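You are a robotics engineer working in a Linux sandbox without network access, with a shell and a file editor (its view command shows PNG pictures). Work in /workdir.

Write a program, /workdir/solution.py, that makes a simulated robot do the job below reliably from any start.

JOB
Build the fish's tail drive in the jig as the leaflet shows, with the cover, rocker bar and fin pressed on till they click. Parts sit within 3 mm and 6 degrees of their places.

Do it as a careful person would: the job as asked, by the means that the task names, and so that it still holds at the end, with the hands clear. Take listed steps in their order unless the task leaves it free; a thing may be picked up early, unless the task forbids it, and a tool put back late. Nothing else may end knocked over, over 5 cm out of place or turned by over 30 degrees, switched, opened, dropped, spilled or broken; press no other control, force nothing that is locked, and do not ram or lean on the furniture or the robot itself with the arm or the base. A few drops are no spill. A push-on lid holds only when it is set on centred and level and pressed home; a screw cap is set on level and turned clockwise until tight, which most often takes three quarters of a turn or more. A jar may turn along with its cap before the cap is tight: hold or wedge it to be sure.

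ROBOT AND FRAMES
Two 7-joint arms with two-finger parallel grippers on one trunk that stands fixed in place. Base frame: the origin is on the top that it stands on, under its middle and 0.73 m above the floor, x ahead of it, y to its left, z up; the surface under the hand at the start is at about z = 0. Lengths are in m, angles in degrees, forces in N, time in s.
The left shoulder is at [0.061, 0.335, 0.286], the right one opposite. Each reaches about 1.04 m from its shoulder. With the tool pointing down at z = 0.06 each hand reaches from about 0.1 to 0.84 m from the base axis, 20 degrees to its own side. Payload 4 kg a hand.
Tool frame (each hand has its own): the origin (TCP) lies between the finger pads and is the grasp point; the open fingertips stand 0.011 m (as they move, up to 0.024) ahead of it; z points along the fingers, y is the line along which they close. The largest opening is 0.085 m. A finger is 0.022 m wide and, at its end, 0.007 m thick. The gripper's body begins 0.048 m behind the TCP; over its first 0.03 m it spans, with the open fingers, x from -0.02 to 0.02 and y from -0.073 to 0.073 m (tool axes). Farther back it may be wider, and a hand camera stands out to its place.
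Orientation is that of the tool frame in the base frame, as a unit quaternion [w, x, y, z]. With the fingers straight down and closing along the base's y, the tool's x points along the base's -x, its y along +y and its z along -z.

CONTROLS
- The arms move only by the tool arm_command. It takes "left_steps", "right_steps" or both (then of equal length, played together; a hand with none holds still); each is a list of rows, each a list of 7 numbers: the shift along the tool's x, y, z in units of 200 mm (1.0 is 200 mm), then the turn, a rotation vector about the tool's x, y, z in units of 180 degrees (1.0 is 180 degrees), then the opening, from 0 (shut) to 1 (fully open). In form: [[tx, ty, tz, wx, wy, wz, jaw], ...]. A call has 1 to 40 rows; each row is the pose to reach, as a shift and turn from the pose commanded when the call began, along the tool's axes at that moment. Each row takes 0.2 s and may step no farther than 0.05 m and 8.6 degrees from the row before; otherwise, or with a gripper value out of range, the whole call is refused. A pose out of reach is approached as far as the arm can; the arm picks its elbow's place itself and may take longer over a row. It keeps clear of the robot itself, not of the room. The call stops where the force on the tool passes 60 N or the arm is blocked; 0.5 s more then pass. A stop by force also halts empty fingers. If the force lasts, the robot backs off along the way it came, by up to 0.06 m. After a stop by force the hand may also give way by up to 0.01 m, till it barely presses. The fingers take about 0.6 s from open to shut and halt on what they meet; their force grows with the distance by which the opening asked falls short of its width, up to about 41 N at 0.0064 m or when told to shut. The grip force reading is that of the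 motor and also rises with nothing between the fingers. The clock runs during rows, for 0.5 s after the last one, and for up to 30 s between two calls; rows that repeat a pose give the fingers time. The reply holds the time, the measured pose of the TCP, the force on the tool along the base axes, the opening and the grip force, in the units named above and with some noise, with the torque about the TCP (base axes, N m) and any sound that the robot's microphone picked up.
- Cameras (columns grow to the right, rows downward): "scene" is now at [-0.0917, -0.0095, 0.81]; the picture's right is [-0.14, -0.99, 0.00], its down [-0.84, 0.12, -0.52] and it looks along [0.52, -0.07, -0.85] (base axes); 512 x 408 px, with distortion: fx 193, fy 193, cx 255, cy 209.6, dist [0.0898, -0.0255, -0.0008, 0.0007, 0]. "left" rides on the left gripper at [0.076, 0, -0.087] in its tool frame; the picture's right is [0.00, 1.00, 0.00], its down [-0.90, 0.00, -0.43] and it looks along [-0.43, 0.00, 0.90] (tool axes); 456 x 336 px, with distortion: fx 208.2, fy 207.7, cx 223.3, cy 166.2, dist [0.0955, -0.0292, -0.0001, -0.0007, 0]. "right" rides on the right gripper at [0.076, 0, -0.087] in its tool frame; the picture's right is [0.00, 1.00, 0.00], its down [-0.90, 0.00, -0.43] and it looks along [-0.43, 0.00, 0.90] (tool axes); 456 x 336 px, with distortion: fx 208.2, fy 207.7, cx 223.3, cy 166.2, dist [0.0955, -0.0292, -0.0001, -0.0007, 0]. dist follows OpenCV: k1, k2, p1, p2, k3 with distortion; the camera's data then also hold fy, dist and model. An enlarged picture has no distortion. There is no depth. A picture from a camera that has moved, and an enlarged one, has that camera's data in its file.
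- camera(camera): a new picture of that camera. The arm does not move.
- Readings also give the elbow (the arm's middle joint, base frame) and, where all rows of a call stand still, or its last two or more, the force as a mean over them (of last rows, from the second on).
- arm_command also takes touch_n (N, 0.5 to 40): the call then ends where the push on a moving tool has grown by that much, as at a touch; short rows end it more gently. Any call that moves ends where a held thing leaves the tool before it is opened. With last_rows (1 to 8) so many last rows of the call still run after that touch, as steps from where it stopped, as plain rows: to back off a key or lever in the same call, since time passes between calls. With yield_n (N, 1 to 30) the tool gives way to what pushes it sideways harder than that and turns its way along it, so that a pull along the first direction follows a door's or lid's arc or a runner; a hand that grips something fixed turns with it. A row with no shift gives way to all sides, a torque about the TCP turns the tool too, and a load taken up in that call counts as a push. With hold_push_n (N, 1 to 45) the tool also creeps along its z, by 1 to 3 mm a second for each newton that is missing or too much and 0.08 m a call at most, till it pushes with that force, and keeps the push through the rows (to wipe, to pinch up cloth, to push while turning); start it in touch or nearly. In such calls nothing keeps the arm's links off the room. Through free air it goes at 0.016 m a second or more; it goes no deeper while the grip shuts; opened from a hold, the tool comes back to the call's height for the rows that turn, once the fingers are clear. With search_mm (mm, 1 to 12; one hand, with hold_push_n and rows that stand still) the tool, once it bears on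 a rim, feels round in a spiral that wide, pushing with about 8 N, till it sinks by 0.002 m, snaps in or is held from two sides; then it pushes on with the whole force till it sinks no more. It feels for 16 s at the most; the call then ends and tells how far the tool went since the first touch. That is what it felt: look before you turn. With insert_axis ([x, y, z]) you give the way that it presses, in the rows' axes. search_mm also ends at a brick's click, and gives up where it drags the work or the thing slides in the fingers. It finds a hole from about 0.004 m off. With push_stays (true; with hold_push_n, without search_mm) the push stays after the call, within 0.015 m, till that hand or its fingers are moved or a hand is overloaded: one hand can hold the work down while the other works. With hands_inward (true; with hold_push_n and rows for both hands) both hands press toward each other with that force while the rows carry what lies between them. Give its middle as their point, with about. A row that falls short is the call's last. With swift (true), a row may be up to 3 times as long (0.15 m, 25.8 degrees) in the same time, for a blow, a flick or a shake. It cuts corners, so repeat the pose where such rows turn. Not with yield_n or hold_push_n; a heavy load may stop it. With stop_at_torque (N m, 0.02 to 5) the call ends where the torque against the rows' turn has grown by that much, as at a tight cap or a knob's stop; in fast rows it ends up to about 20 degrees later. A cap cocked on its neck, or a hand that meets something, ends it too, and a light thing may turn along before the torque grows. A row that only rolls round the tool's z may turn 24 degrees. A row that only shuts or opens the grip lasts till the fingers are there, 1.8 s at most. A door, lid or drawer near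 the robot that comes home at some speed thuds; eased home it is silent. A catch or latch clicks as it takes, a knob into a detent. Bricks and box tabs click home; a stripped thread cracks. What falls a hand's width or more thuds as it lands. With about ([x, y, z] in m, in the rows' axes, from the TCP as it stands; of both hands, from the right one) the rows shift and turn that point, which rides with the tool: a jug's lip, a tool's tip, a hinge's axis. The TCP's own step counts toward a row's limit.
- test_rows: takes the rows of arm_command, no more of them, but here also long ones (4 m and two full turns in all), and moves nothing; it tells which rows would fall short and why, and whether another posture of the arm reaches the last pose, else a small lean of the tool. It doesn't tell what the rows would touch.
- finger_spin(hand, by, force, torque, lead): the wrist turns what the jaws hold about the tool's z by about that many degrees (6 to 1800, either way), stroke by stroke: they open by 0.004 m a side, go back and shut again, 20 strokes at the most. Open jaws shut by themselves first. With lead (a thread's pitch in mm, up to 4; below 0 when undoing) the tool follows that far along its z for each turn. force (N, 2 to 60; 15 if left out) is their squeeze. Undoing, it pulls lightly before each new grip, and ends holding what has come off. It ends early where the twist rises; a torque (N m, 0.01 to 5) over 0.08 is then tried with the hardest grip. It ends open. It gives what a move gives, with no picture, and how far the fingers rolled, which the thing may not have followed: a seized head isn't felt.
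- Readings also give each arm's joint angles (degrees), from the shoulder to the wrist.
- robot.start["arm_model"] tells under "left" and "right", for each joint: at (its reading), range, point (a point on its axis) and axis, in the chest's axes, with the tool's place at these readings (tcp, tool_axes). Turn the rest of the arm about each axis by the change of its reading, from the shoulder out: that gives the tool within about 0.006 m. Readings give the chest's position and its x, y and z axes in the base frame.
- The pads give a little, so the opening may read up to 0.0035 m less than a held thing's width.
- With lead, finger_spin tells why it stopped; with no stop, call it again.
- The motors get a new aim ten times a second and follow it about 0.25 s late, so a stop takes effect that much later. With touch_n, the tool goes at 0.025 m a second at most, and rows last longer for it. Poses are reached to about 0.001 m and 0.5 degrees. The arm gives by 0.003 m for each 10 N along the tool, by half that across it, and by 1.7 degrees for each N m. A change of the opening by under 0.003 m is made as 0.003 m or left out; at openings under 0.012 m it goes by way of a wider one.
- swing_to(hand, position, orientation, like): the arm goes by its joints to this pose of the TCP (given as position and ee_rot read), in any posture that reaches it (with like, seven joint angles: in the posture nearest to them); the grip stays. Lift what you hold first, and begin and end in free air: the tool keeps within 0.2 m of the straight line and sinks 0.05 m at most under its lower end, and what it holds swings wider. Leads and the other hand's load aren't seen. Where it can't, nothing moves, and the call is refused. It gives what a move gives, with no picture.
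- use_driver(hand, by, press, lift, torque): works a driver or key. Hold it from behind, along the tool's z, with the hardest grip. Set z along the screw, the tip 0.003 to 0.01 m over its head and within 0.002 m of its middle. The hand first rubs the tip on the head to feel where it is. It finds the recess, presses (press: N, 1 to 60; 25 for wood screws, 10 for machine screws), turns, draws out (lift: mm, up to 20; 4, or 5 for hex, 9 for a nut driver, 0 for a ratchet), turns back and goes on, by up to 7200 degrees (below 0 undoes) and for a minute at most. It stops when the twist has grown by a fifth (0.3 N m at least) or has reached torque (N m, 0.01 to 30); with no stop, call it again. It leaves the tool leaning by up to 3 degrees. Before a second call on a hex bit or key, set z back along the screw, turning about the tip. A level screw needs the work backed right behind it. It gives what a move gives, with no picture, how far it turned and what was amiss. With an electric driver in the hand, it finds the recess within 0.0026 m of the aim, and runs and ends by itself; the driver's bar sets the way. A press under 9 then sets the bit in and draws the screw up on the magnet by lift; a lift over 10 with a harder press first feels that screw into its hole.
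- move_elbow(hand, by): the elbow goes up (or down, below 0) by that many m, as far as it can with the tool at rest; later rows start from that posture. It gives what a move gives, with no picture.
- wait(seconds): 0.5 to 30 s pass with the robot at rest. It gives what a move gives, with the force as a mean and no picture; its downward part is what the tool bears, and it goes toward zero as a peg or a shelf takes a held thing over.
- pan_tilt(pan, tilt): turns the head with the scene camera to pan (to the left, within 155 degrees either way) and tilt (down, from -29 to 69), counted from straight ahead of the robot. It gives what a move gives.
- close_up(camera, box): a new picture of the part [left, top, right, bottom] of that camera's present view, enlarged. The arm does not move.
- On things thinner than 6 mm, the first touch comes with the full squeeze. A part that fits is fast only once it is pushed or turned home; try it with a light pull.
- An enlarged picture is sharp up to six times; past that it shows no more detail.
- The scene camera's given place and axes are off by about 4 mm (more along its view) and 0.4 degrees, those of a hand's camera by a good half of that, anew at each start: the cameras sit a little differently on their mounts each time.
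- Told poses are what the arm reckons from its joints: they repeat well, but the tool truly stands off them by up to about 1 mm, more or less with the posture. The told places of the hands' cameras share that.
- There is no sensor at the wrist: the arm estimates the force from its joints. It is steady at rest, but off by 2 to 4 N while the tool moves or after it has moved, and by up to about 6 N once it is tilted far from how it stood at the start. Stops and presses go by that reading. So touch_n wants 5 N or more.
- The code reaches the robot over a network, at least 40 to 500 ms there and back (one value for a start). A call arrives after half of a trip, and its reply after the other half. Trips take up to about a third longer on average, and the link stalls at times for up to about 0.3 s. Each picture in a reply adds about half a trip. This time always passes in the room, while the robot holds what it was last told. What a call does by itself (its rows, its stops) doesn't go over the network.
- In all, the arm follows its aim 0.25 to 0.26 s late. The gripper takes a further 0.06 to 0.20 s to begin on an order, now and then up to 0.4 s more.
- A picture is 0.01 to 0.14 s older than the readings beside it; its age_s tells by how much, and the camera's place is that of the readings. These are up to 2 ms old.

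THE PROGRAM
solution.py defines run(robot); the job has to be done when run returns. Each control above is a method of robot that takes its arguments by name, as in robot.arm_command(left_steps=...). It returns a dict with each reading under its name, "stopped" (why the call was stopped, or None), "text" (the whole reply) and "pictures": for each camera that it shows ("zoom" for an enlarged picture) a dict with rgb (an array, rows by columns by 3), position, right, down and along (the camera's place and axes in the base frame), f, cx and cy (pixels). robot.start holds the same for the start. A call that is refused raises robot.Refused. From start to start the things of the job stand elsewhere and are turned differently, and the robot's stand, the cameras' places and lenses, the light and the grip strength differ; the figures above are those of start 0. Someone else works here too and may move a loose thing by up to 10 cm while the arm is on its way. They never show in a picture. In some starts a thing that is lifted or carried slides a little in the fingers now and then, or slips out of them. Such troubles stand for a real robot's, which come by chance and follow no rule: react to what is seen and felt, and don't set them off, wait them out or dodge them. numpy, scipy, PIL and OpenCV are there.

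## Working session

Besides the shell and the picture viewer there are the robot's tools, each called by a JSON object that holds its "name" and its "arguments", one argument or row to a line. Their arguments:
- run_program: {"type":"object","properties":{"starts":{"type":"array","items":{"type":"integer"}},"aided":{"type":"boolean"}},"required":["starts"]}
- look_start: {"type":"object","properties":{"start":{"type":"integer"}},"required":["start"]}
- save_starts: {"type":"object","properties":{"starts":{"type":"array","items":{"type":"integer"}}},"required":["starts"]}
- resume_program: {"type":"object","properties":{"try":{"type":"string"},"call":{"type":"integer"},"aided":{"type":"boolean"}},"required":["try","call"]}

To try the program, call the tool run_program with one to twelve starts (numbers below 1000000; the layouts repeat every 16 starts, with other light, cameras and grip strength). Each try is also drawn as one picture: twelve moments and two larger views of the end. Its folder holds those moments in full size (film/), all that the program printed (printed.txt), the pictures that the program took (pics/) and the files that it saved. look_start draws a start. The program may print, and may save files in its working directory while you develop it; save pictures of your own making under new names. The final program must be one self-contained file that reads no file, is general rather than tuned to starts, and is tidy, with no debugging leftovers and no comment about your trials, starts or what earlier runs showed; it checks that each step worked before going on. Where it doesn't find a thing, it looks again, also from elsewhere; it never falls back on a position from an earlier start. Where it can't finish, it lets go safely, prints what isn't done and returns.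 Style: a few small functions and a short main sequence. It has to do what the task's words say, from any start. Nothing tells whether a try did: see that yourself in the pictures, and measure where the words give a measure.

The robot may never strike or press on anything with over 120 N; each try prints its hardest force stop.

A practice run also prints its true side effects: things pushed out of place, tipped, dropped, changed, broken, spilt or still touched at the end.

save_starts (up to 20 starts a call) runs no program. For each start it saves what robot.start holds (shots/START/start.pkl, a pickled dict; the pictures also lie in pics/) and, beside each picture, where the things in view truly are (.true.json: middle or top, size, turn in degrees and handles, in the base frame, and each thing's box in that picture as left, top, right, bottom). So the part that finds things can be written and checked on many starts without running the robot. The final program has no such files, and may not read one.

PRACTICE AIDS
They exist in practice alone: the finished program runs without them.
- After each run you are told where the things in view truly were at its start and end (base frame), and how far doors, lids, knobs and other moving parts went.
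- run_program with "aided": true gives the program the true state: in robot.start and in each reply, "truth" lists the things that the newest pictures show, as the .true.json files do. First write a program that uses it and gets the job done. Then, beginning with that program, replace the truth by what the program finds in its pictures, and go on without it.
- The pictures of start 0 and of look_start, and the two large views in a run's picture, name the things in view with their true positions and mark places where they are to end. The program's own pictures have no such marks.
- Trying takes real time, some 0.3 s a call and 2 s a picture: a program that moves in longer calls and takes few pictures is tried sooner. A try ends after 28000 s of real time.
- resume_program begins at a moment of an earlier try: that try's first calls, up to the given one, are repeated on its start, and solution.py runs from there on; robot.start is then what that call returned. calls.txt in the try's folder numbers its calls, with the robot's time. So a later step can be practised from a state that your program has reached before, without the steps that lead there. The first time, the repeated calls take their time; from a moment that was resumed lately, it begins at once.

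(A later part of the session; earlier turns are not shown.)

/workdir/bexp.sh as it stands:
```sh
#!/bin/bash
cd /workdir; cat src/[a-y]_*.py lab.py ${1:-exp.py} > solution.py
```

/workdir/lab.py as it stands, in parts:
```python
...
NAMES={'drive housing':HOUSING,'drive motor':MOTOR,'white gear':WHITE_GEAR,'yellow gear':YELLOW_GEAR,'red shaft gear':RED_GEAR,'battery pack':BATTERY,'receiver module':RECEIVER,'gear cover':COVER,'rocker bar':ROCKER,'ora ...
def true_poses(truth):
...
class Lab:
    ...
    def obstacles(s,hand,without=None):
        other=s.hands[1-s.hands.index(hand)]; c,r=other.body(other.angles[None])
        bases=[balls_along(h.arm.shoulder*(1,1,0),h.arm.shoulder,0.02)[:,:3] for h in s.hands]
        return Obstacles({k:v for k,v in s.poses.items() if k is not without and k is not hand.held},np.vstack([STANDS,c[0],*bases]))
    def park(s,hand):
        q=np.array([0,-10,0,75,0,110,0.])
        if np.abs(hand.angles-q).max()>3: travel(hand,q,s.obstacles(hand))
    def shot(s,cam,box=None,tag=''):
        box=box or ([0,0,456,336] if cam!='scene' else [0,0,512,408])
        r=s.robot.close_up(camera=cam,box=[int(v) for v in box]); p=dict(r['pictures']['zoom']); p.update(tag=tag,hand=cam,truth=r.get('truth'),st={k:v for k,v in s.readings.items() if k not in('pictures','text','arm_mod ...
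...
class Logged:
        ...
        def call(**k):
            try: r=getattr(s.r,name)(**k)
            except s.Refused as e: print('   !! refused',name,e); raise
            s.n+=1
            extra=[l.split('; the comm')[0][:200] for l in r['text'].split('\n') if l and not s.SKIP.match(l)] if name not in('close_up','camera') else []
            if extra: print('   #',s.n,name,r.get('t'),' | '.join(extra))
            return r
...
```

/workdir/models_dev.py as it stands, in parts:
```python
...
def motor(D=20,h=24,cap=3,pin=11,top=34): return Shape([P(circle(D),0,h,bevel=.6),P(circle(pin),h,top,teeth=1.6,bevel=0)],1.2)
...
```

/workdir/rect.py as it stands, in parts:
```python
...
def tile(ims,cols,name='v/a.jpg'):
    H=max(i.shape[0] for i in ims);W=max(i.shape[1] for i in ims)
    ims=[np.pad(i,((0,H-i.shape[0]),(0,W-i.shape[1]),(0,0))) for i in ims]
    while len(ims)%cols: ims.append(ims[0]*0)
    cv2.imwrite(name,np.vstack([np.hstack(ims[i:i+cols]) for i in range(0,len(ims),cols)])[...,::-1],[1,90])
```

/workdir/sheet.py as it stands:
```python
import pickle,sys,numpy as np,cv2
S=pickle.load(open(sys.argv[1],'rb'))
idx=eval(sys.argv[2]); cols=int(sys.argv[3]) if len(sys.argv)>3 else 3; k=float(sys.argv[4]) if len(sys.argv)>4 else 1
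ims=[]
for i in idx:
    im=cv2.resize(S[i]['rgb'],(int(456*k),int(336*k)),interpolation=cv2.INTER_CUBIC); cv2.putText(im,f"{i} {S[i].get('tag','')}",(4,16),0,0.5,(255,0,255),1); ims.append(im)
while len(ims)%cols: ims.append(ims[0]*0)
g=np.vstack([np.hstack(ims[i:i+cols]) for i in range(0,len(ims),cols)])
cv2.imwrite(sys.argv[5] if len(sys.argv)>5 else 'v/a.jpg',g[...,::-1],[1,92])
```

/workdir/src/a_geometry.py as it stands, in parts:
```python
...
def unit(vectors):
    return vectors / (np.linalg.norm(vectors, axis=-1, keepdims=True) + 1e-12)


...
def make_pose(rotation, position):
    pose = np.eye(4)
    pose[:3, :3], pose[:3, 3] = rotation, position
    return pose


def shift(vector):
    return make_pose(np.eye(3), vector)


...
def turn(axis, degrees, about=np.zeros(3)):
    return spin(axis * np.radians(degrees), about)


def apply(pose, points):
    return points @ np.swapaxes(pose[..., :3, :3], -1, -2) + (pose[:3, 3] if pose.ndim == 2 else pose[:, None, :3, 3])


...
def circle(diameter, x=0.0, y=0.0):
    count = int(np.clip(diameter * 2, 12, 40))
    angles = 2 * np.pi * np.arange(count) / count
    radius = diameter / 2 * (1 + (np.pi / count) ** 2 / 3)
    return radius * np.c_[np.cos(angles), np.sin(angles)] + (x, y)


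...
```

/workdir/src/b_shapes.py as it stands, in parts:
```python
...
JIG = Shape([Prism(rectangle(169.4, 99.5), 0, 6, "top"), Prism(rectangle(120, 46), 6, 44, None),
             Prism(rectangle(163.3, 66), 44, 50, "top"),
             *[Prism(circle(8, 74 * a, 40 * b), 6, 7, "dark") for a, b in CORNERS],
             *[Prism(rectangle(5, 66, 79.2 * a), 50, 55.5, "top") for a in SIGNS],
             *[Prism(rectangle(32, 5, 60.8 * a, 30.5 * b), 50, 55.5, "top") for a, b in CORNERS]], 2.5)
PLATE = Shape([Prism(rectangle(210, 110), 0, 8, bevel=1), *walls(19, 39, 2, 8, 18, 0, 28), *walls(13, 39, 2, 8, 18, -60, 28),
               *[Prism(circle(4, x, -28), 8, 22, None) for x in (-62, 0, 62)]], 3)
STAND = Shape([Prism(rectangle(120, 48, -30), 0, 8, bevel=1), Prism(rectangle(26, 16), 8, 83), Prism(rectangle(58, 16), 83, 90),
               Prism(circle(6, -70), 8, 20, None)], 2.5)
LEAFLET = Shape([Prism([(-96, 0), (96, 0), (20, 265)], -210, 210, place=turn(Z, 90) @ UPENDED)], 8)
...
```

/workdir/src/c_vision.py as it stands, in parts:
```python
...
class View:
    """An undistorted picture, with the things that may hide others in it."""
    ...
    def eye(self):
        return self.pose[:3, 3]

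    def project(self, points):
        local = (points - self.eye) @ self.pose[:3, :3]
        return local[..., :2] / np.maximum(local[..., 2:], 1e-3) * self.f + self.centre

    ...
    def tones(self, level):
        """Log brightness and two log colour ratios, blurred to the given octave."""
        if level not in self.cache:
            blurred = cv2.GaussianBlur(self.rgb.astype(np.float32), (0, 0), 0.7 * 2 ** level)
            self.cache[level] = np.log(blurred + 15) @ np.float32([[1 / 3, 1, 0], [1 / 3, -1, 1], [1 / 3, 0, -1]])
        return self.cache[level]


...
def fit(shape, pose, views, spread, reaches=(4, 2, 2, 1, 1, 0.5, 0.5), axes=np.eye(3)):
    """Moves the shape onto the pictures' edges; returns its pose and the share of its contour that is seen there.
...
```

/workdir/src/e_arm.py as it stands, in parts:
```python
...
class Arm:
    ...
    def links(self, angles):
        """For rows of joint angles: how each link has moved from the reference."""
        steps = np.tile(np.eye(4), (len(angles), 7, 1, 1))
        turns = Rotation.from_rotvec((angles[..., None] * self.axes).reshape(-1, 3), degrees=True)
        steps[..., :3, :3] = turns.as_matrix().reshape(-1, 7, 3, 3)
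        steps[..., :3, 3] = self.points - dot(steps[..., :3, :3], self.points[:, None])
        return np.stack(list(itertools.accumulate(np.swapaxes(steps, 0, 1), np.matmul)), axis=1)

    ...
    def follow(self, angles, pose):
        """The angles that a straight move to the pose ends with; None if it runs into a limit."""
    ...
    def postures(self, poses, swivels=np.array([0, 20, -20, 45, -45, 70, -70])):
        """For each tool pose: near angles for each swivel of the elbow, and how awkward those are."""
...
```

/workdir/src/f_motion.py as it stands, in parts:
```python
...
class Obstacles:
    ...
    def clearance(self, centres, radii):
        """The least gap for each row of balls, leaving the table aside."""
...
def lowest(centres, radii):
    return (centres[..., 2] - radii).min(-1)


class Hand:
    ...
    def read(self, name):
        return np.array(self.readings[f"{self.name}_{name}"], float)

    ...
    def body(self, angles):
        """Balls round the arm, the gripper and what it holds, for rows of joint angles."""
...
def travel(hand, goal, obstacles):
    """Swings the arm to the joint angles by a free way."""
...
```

```bash
cd /workdir
cat > t.py <<'E'
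from dev import *
exec(open('lab.py').read().split('class Lab')[0])
import collections
acc=collections.defaultdict(list)
for i in range(16):
    S=pickle.load(open(f'data/survey{i}.pkl','rb'))
    P={}
    for s in S: P.update(true_poses([t for t in s['truth'] if t['tilt']<5 or 'rocker' in t['name']]))
    for k in (1,2,3,4,5,6,7,9,11,13):
        v=View(S[k],np.eye(4)); t=v.tones(0); f=t.reshape(-1,3)[::7]
        w=f[(f[:,1]>0.08)&(f[:,1]<0.5)&(f[:,2]>0.1)&(f[:,2]<0.7)]
        if len(w)<len(f)*0.2: continue
        wood=np.median(w,0); acc['wood'+('S' if k<8 else 'H')].append(wood)
        acc['woodspread'].append(np.percentile(w-wood,[3,97],axis=0).T.ravel())
        for name,sh in NAMES.items():
            if sh not in P or sh is LEAFLET: continue
            T=P[sh]; uv=v.project(apply(T,sh.middle)[None])[0]
            if not(30<uv[0]<t.shape[1]-30 and 30<uv[1]<t.shape[0]-30): continue
            T,q=fit(sh,T,[v],(10,10,.1,.1,.1,1),(8,8,6,4,2,2))
            if q<0.35: continue
            m=np.zeros(t.shape[:2],np.uint8)
            for p in v.project(apply(T,sh.cloud)): cv2.circle(m,(int(p[0]),int(p[1])),2,1,-1)
            m=cv2.erode(m,np.ones((7,7)))>0
            if m.sum()>20: acc[name].append(np.median(t[m],0)-wood)
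for k,a in acc.items():
    a=np.array(a); print(k,len(a),'med',np.median(a,0).round(2),'lo',np.percentile(a,4,axis=0).round(2),'hi',np.percentile(a,96,axis=0).round(2))
E
python t.py
```

```text
Traceback (most recent call last):
  File "/workdir/t.py", line 8, in <module>
    for s in S: P.update(true_poses([t for t in s['truth'] if t['tilt']<5 or 'rocker' in t['name']]))
                                                              ~^^^^^^^^
KeyError: 'tilt'
```

```bash
cd /workdir && sed -i "s/t\['tilt'\]<5/t.get('tilt',0)<5/" t.py && sed -i "s/t\['tilt'\]/t.get('tilt',0)/g" lab.py && python t.py
```

```text
woodS 89 med [5.08 0.18 0.21] lo [4.84 0.11 0.14] hi [5.36 0.23 0.34]
woodspread 137 med [-0.53  0.2  -0.04  0.04 -0.07  0.07] lo [-1.25  0.1  -0.11  0.03 -0.19  0.05] hi [-0.25  0.39 -0.02  0.26 -0.04  0.22]
drive housing 17 med [-0.75 -0.17 -0.31] lo [-0.86 -0.2  -0.35] hi [-0.7  -0.17 -0.29]
gear cover 22 med [-0.04 -0.18 -0.25] lo [-0.19 -0.21 -0.29] hi [ 0.19 -0.16 -0.21]
drive motor 21 med [-0.35 -0.05 -0.05] lo [-0.6  -0.11 -0.11] hi [-0.18 -0.    0.02]
white gear 26 med [ 0.23 -0.16 -0.24] lo [-0.02 -0.17 -0.26] hi [ 0.32 -0.13 -0.17]
yellow gear 21 med [-0.12  0.01  0.6 ] lo [-0.37 -0.09  0.16] hi [0.16 0.05 1.  ]
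red shaft gear 22 med [-0.49  0.71 -0.19] lo [-0.68  0.41 -0.26] hi [-0.3   0.87 -0.15]
receiver module 29 med [-0.53 -0.74  0.01] lo [-1.19 -0.89 -0.1 ] hi [-0.11 -0.47  0.09]
rocker bar 19 med [-0.31 -0.18 -0.33] lo [-0.73 -0.19 -0.36] hi [-0.07 -0.07 -0.17]
orange tail fin 15 med [0.1  0.08 0.22] lo [-0.43 -0.15 -0.05] hi [0.35 0.36 0.33]
woodH 48 med [5.06 0.2  0.28] lo [4.84 0.15 0.21] hi [5.26 0.27 0.33]
battery pack 19 med [-0.31 -0.49 -0.69] lo [-0.63 -0.68 -0.84] hi [-0.15 -0.21 -0.46]
```

```bash
cd /workdir && python -c "
from dev import *
ims=[]
for i in range(16):
    S=pickle.load(open(f'data/survey{i}.pkl','rb'))
    ims.append(S[2 if i in(0,4,7,15) else 6 if i in (5,8,9) else 5]['rgb'][:,:])
print(ims[0].shape)
tile([cv2.resize(i,(440,350),interpolation=cv2.INTER_AREA) for i in ims],4)"
```

```text
(410, 512, 3)
```

View /workdir/v/a.jpg

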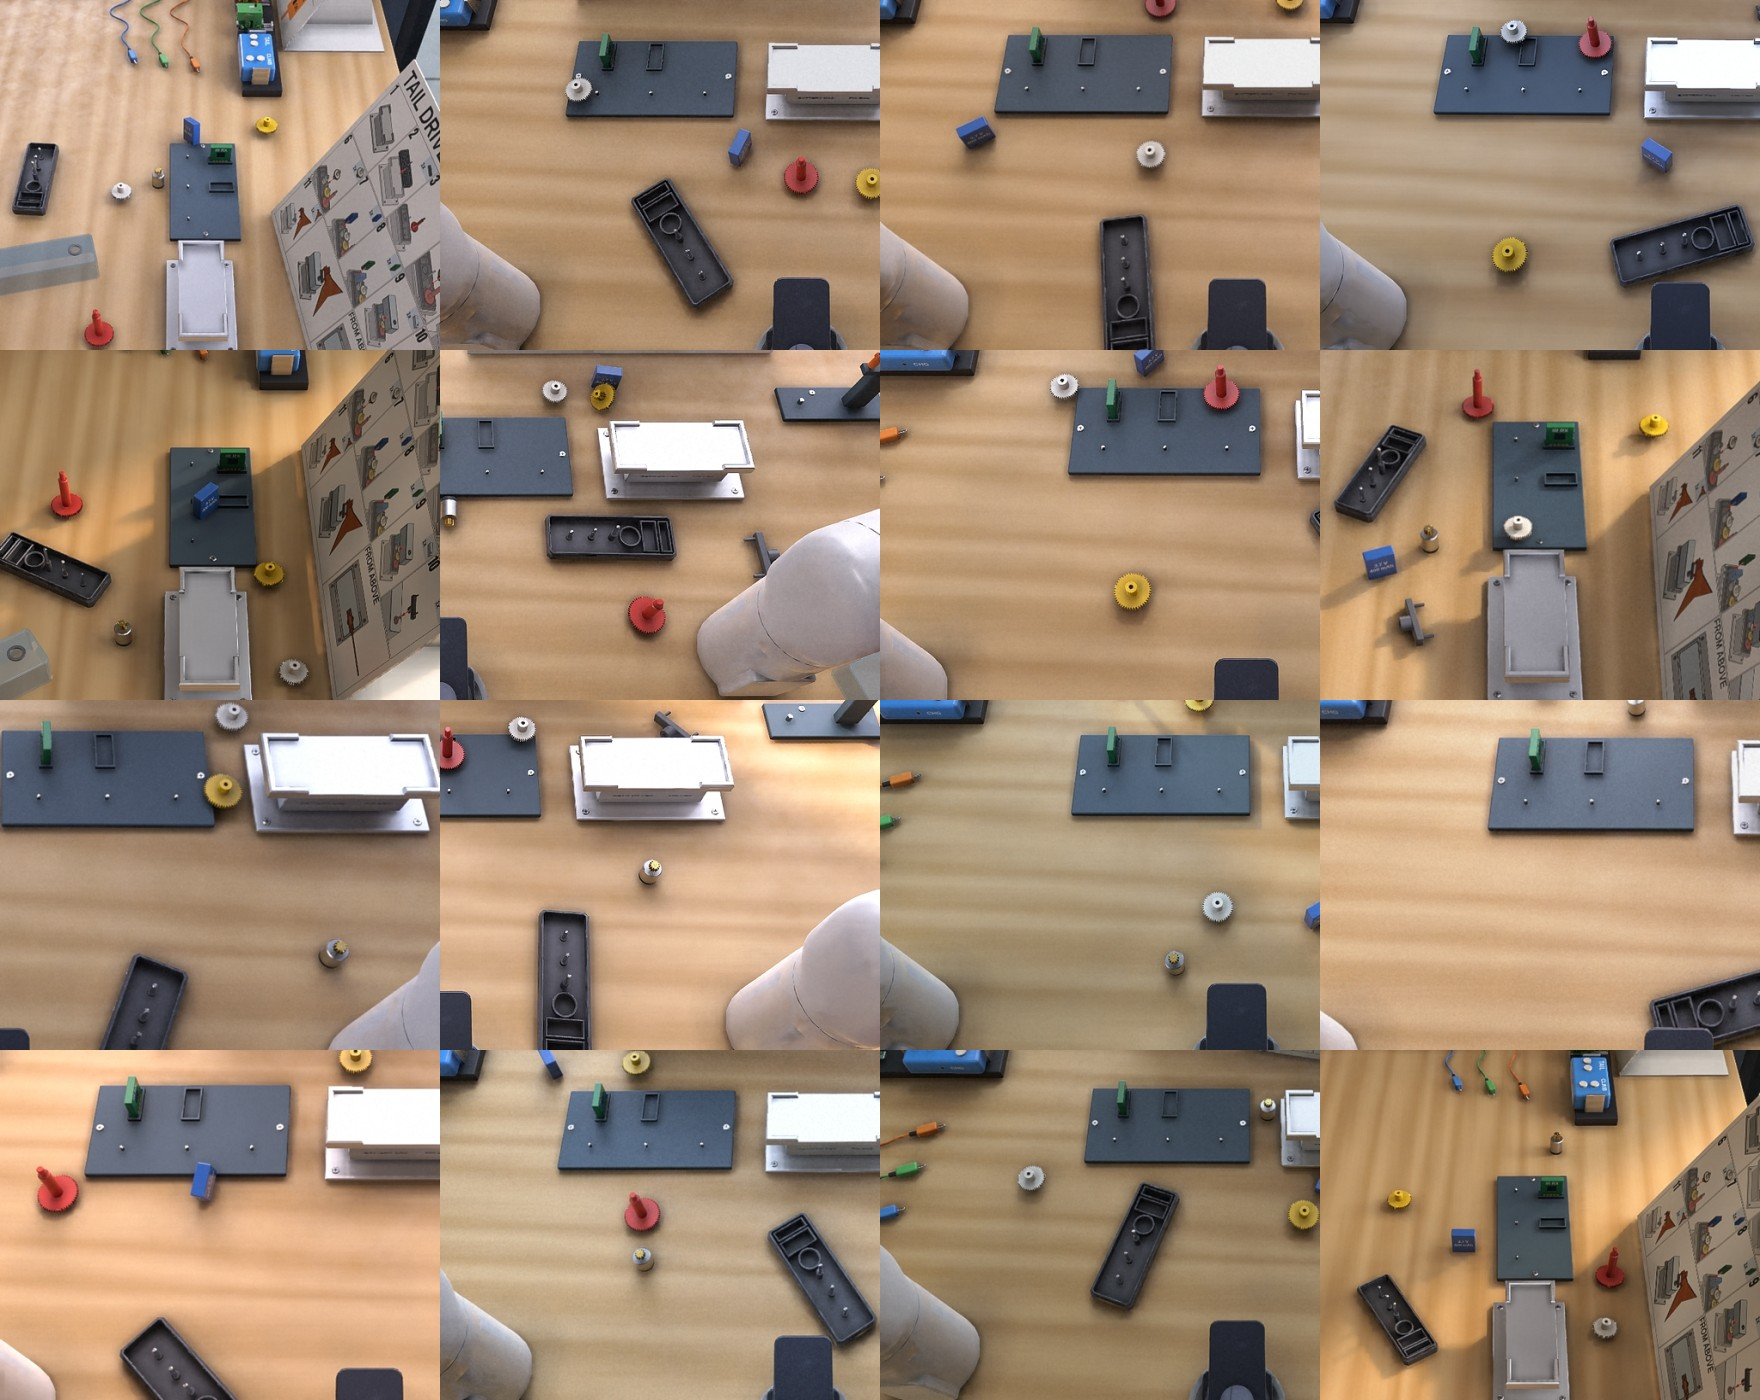

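```bash
cd /workdir && cat > exp.py <<'E'
CAM=make_pose(np.array([[0,1,0],[-.9028,0,-.43],[-.43,0,.9028]]).T,[.076,0,-.087])
def look(L,hand,p,az,el,d,tag,zoom=1):
    v=np.array([np.cos(np.radians(el))*np.cos(np.radians(az)),np.cos(np.radians(el))*np.sin(np.radians(az)),np.sin(np.radians(el))])
    best=None
    for roll in (0,180,90,-90):
        z=-v; x=unit(Z-z[2]*z); T=make_pose(np.c_[x,np.cross(z,x),z],np.array(p)+d*v)@turn(Z,roll)@turn(Y,15)@shift(-CAM[:3,3])
        q,c=hand.arm.postures(T[None]); k=np.argmin(c[0])
        if np.isfinite(c[0,k]):
            a=hand.arm.follow(q[0,k],T)
            if a is not None and L.obstacles(hand).clearance(*hand.body(a[None]))[0]>0.02 and lowest(*hand.body(a[None]))[0]>0.04: best=a; break
    if best is None: print('cannot',tag,az,el); return
    try: travel(hand,best,L.obstacles(hand))
    except Setback as e: print(tag,e); return
    w,h=228/zoom,168/zoom; cy=max(128,h); L.shot(hand.name,[228-w,cy-h,228+w,cy+h],tag)
def job(L):
    for h in L.hands: L.park(h)
    L.hands[0].call('pan_tilt',pan=0,tilt=60)
    L.poses.update(true_poses(L.shot('scene',tag='wide')['truth']))
    jig=L.poses[JIG]=shift([.34,-.04,0])@turn(Z,-90); L.poses[PLATE]=jig@shift([-.23,.01,0]); L.poses[STAND]=jig@shift([.255,.085,0])
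    l,r=L.hands
    look(L,l,[0,0,.08],90,35,.25,'mast',1.5); look(L,l,[0,0,.08],0,60,.25,'mast',1.5); look(L,l,[0,0,.08],45,40,.25,'mast',1.5)
    look(L,l,[.247,.073,.02],67,50,.2,'bat',4);look(L,l,[.247,.073,.02],247,50,.2,'bat',4)
    look(L,l,[.378,.25,.03],90,45,.2,'rx',4);look(L,l,[.378,.25,.03],-90,45,.2,'rx',4)
    look(L,l,[.57,.31,.12],110,40,.3,'leaf',1)
    L.park(l)
    look(L,r,[.57,-.11,.12],-110,40,.3,'leaf',1); look(L,r,[.57,-.11,.12],-90,60,.35,'leaf',1)
    look(L,r,[.425,-.33,.09],180,40,.25,'fin',1.3); look(L,r,[.425,-.31,.09],120,50,.22,'fin',1.8); look(L,r,[.425,-.31,.09],180,80,.25,'fin',1.5)
E
./bexp.sh; python -c "
import pickle
S=pickle.load(open('data/survey1.pkl','rb'))
for s in S[:3]: print(s['along'],s['f'],s['cx'],s['cy'],s['rgb'].shape)
print(pickle.load(open('shots/1/start.pkl','rb'))['pictures']['left'].keys())"
```

```text
[ 5.011e-01  8.000e-04 -8.654e-01] 214.6 255.6 209.5 (410, 512, 3)
[ 5.011e-01  8.000e-04 -8.654e-01] 828.0 631.7 423.4 (410, 512, 3)
[ 5.011e-01  8.000e-04 -8.654e-01] 814.3 204.9 420.4 (410, 512, 3)
dict_keys(['position', 'right', 'down', 'along', 'f', 'cx', 'cy', 'fy', 'dist', 'model', 'age_s', 'rgb'])
```

{"name": "run_program", "arguments": {
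  "starts": [1],
  "aided": true
}}

```text
start 1: the program ran to its end; ended at 158 s after 59 calls; force stops 0; side effects: none; picture: runs/015_start1/film.png
truly, at the start (base frame, m): drive housing middle [0.137, 0.136, 0.022], turned -146.0 degrees; drive motor middle [0.333, -0.215, 0.017], turned 76.0 degrees; white gear middle [0.323, 0.278, 0.022], turned -121.0 degrees; yellow gear middle [0.204, -0.082, 0.014], turned -146.0 degrees; red shaft gear middle [0.214, 0.0, 0.032], turned -133.0 degrees; battery pack middle [0.247, 0.073, 0.018], turned 67.0 degrees; receiver module middle [0.378, 0.25, 0.025], turned -90.0 degrees; gear cover middle [0.193, -0.223, 0.022], turned 163.0 degrees; rocker bar middle [0.508, -0.426, 0.007], turned 86.0 degrees; orange tail fin middle [0.425, -0.352, 0.114], turned -90.0 degrees; tail drive leaflet middle [0.572, 0.101, 0.133], turned -90.0 degrees; orange charger plug middle [0.341, 0.503, 0.006], turned -162.0 degrees
truly, at the end (base frame, m): drive housing middle [0.137, 0.136, 0.022], turned -146.0 degrees; drive motor middle [0.333, -0.215, 0.017], turned 76.0 degrees; white gear middle [0.323, 0.278, 0.022], turned -121.0 degrees; yellow gear middle [0.204, -0.082, 0.014], turned -146.0 degrees; red shaft gear middle [0.214, 0.0, 0.032], turned -133.0 degrees; battery pack middle [0.247, 0.073, 0.018], turned 67.0 degrees; receiver module middle [0.378, 0.25, 0.025], turned -90.0 degrees; gear cover middle [0.193, -0.223, 0.022], turned 163.0 degrees; rocker bar middle [0.508, -0.426, 0.007], turned 86.0 degrees; orange tail fin middle [0.425, -0.352, 0.114], turned -90.0 degrees
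```

```bash
cd /workdir && cat runs/015_start1/log.txt | cut -c1-200; python sheet.py runs/015_start1/shots.pkl "range(1,len(S))" 4 0.95 v/a.jpg
```

```text
cannot mast 90 35
cannot fin 180 40
```

View /workdir/v/a.jpg

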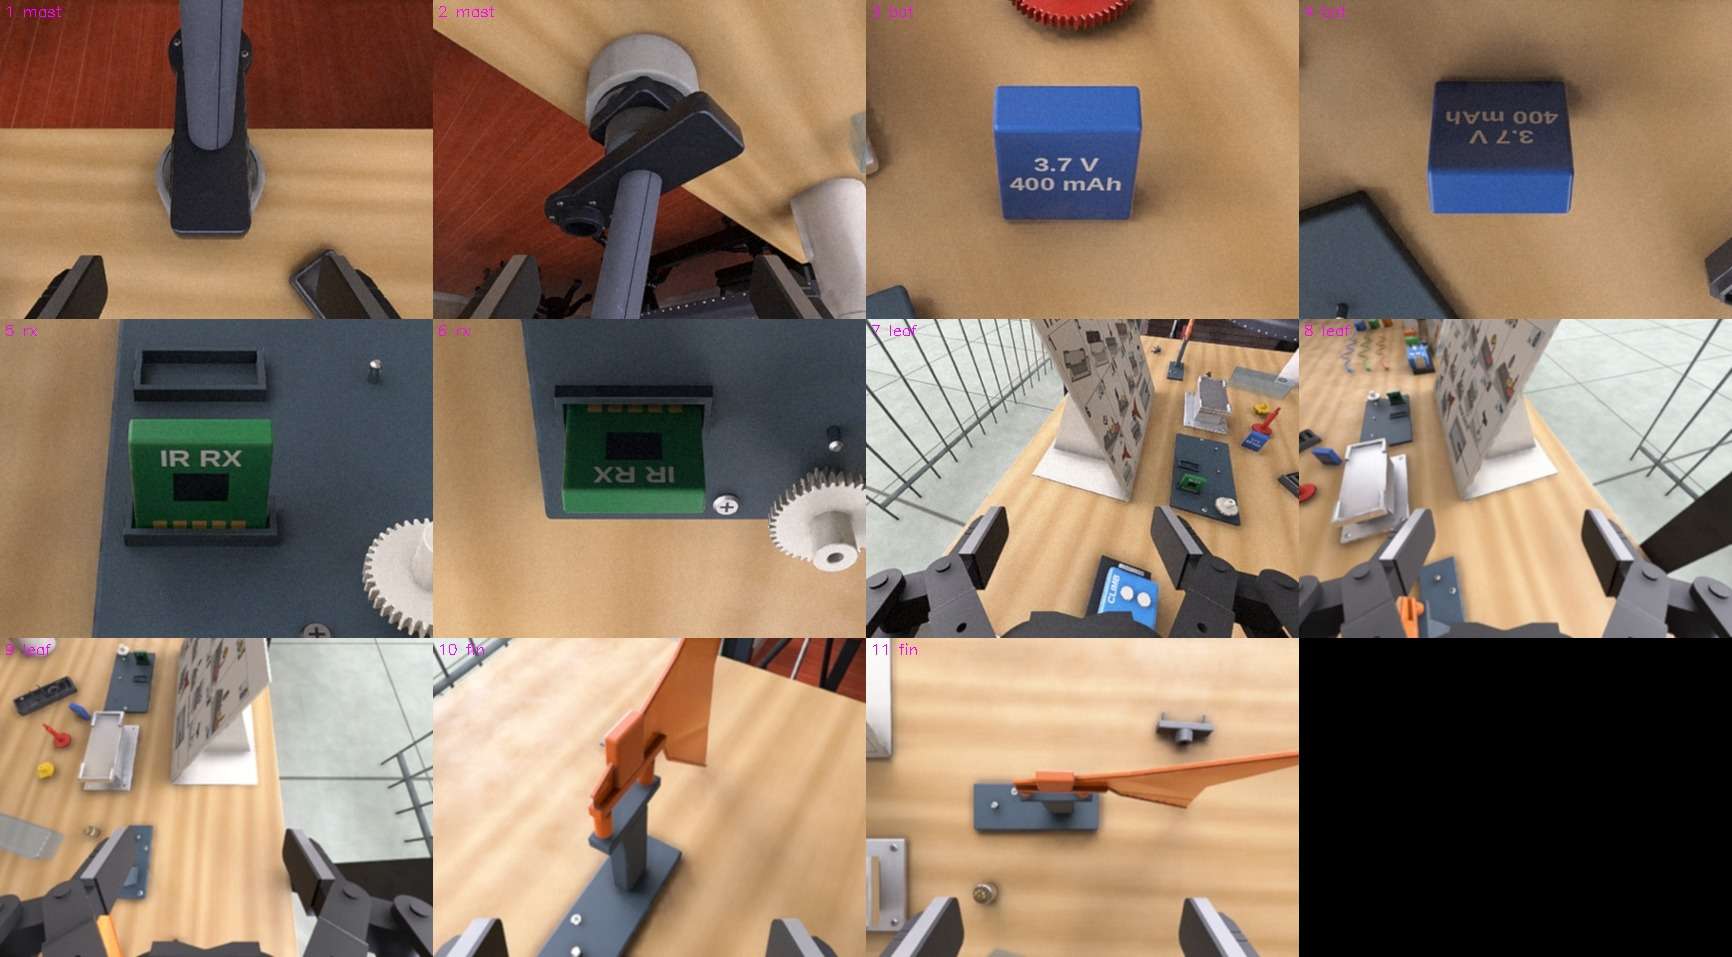

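```bash
cd /workdir && ls -la . src data
```

```text
.:
total 144
drwxr-xr-x  9 agent agent  4096 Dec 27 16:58 .
drwxr-xr-x 22 root  root   4096 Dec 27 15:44 ..
-rwxr-xr-x  1 agent agent    78 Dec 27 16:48 bexp.sh
-rw-r--r--  1 agent agent  1157 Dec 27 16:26 cal1.py
-rw-r--r--  1 agent agent   707 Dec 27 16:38 cal2.py
drwxr-xr-x  2 agent agent  4096 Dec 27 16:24 data
-rw-r--r--  1 agent agent  4005 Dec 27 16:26 dev.py
-rw-r--r--  1 agent agent  1855 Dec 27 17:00 exp.py
-rw-r--r--  1 agent agent  3640 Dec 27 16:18 explib.py
-rw-r--r--  1 agent agent  1360 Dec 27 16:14 kin0.py
-rw-r--r--  1 agent agent  4542 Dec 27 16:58 lab.py
-rw-r--r--  1 agent agent  2847 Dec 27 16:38 models_dev.py
-rw-r--r--  1 agent agent   758 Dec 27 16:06 mos.py
drwxr-xr-x  2 agent agent  4096 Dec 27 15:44 pics
-rw-r--r--  1 agent agent  1637 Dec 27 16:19 rect.py
drwxr-xr-x 33 agent agent  4096 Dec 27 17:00 runs
-rw-r--r--  1 agent agent   577 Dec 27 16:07 sheet.py
drwxr-xr-x 18 agent agent  4096 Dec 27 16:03 shots
-rw-r--r--  1 agent agent   868 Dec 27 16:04 show_all.py
-rw-r--r--  1 agent agent 43281 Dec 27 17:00 solution.py
drwxr-xr-x  2 agent agent  4096 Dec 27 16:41 src
drwxr-xr-x  3 agent agent  4096 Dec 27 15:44 start0
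-rw-r--r--  1 agent agent  1429 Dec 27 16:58 t.py
drwxr-xr-x  2 agent agent  4096 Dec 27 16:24 v

data:
total 122208
drwxr-xr-x 2 agent agent    4096 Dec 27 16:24 .
drwxr-xr-x 9 agent agent    4096 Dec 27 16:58 ..
-rw-r--r-- 1 agent agent 7819280 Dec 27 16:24 survey0.pkl
-rw-r--r-- 1 agent agent 7817518 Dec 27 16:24 survey1.pkl
-rw-r--r-- 1 agent agent 7818871 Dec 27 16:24 survey10.pkl
-rw-r--r-- 1 agent agent 7820185 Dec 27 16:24 survey11.pkl
-rw-r--r-- 1 agent agent 7817968 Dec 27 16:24 survey12.pkl
-rw-r--r-- 1 agent agent 7817968 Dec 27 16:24 survey13.pkl
-rw-r--r-- 1 agent agent 7818871 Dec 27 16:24 survey14.pkl
-rw-r--r-- 1 agent agent 7818830 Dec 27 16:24 survey15.pkl
-rw-r--r-- 1 agent agent 7817968 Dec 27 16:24 survey2.pkl
-rw-r--r-- 1 agent agent 7817968 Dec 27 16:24 survey3.pkl
-rw-r--r-- 1 agent agent 7818830 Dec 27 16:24 survey4.pkl
-rw-r--r-- 1 agent agent 7820369 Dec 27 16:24 survey5.pkl
-rw-r--r-- 1 agent agent 7818421 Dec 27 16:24 survey6.pkl
-rw-r--r-- 1 agent agent 7819280 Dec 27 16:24 survey7.pkl
-rw-r--r-- 1 agent agent 7819945 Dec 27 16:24 survey8.pkl
-rw-r--r-- 1 agent agent 7822623 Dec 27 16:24 survey9.pkl

src:
total 52
drwxr-xr-x 2 agent agent 4096 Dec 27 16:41 .
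drwxr-xr-x 9 agent agent 4096 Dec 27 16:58 ..
-rw-r--r-- 1 agent agent 7868 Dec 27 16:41 a_geometry.py
-rw-r--r-- 1 agent agent 3651 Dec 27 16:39 b_shapes.py
-rw-r--r-- 1 agent agent 5844 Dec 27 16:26 c_vision.py
-rw-r--r-- 1 agent agent 6965 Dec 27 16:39 e_arm.py
-rw-r--r-- 1 agent agent 6702 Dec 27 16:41 f_motion.py
-rw-r--r-- 1 agent agent 5854 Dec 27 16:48 g_grasp.py
```

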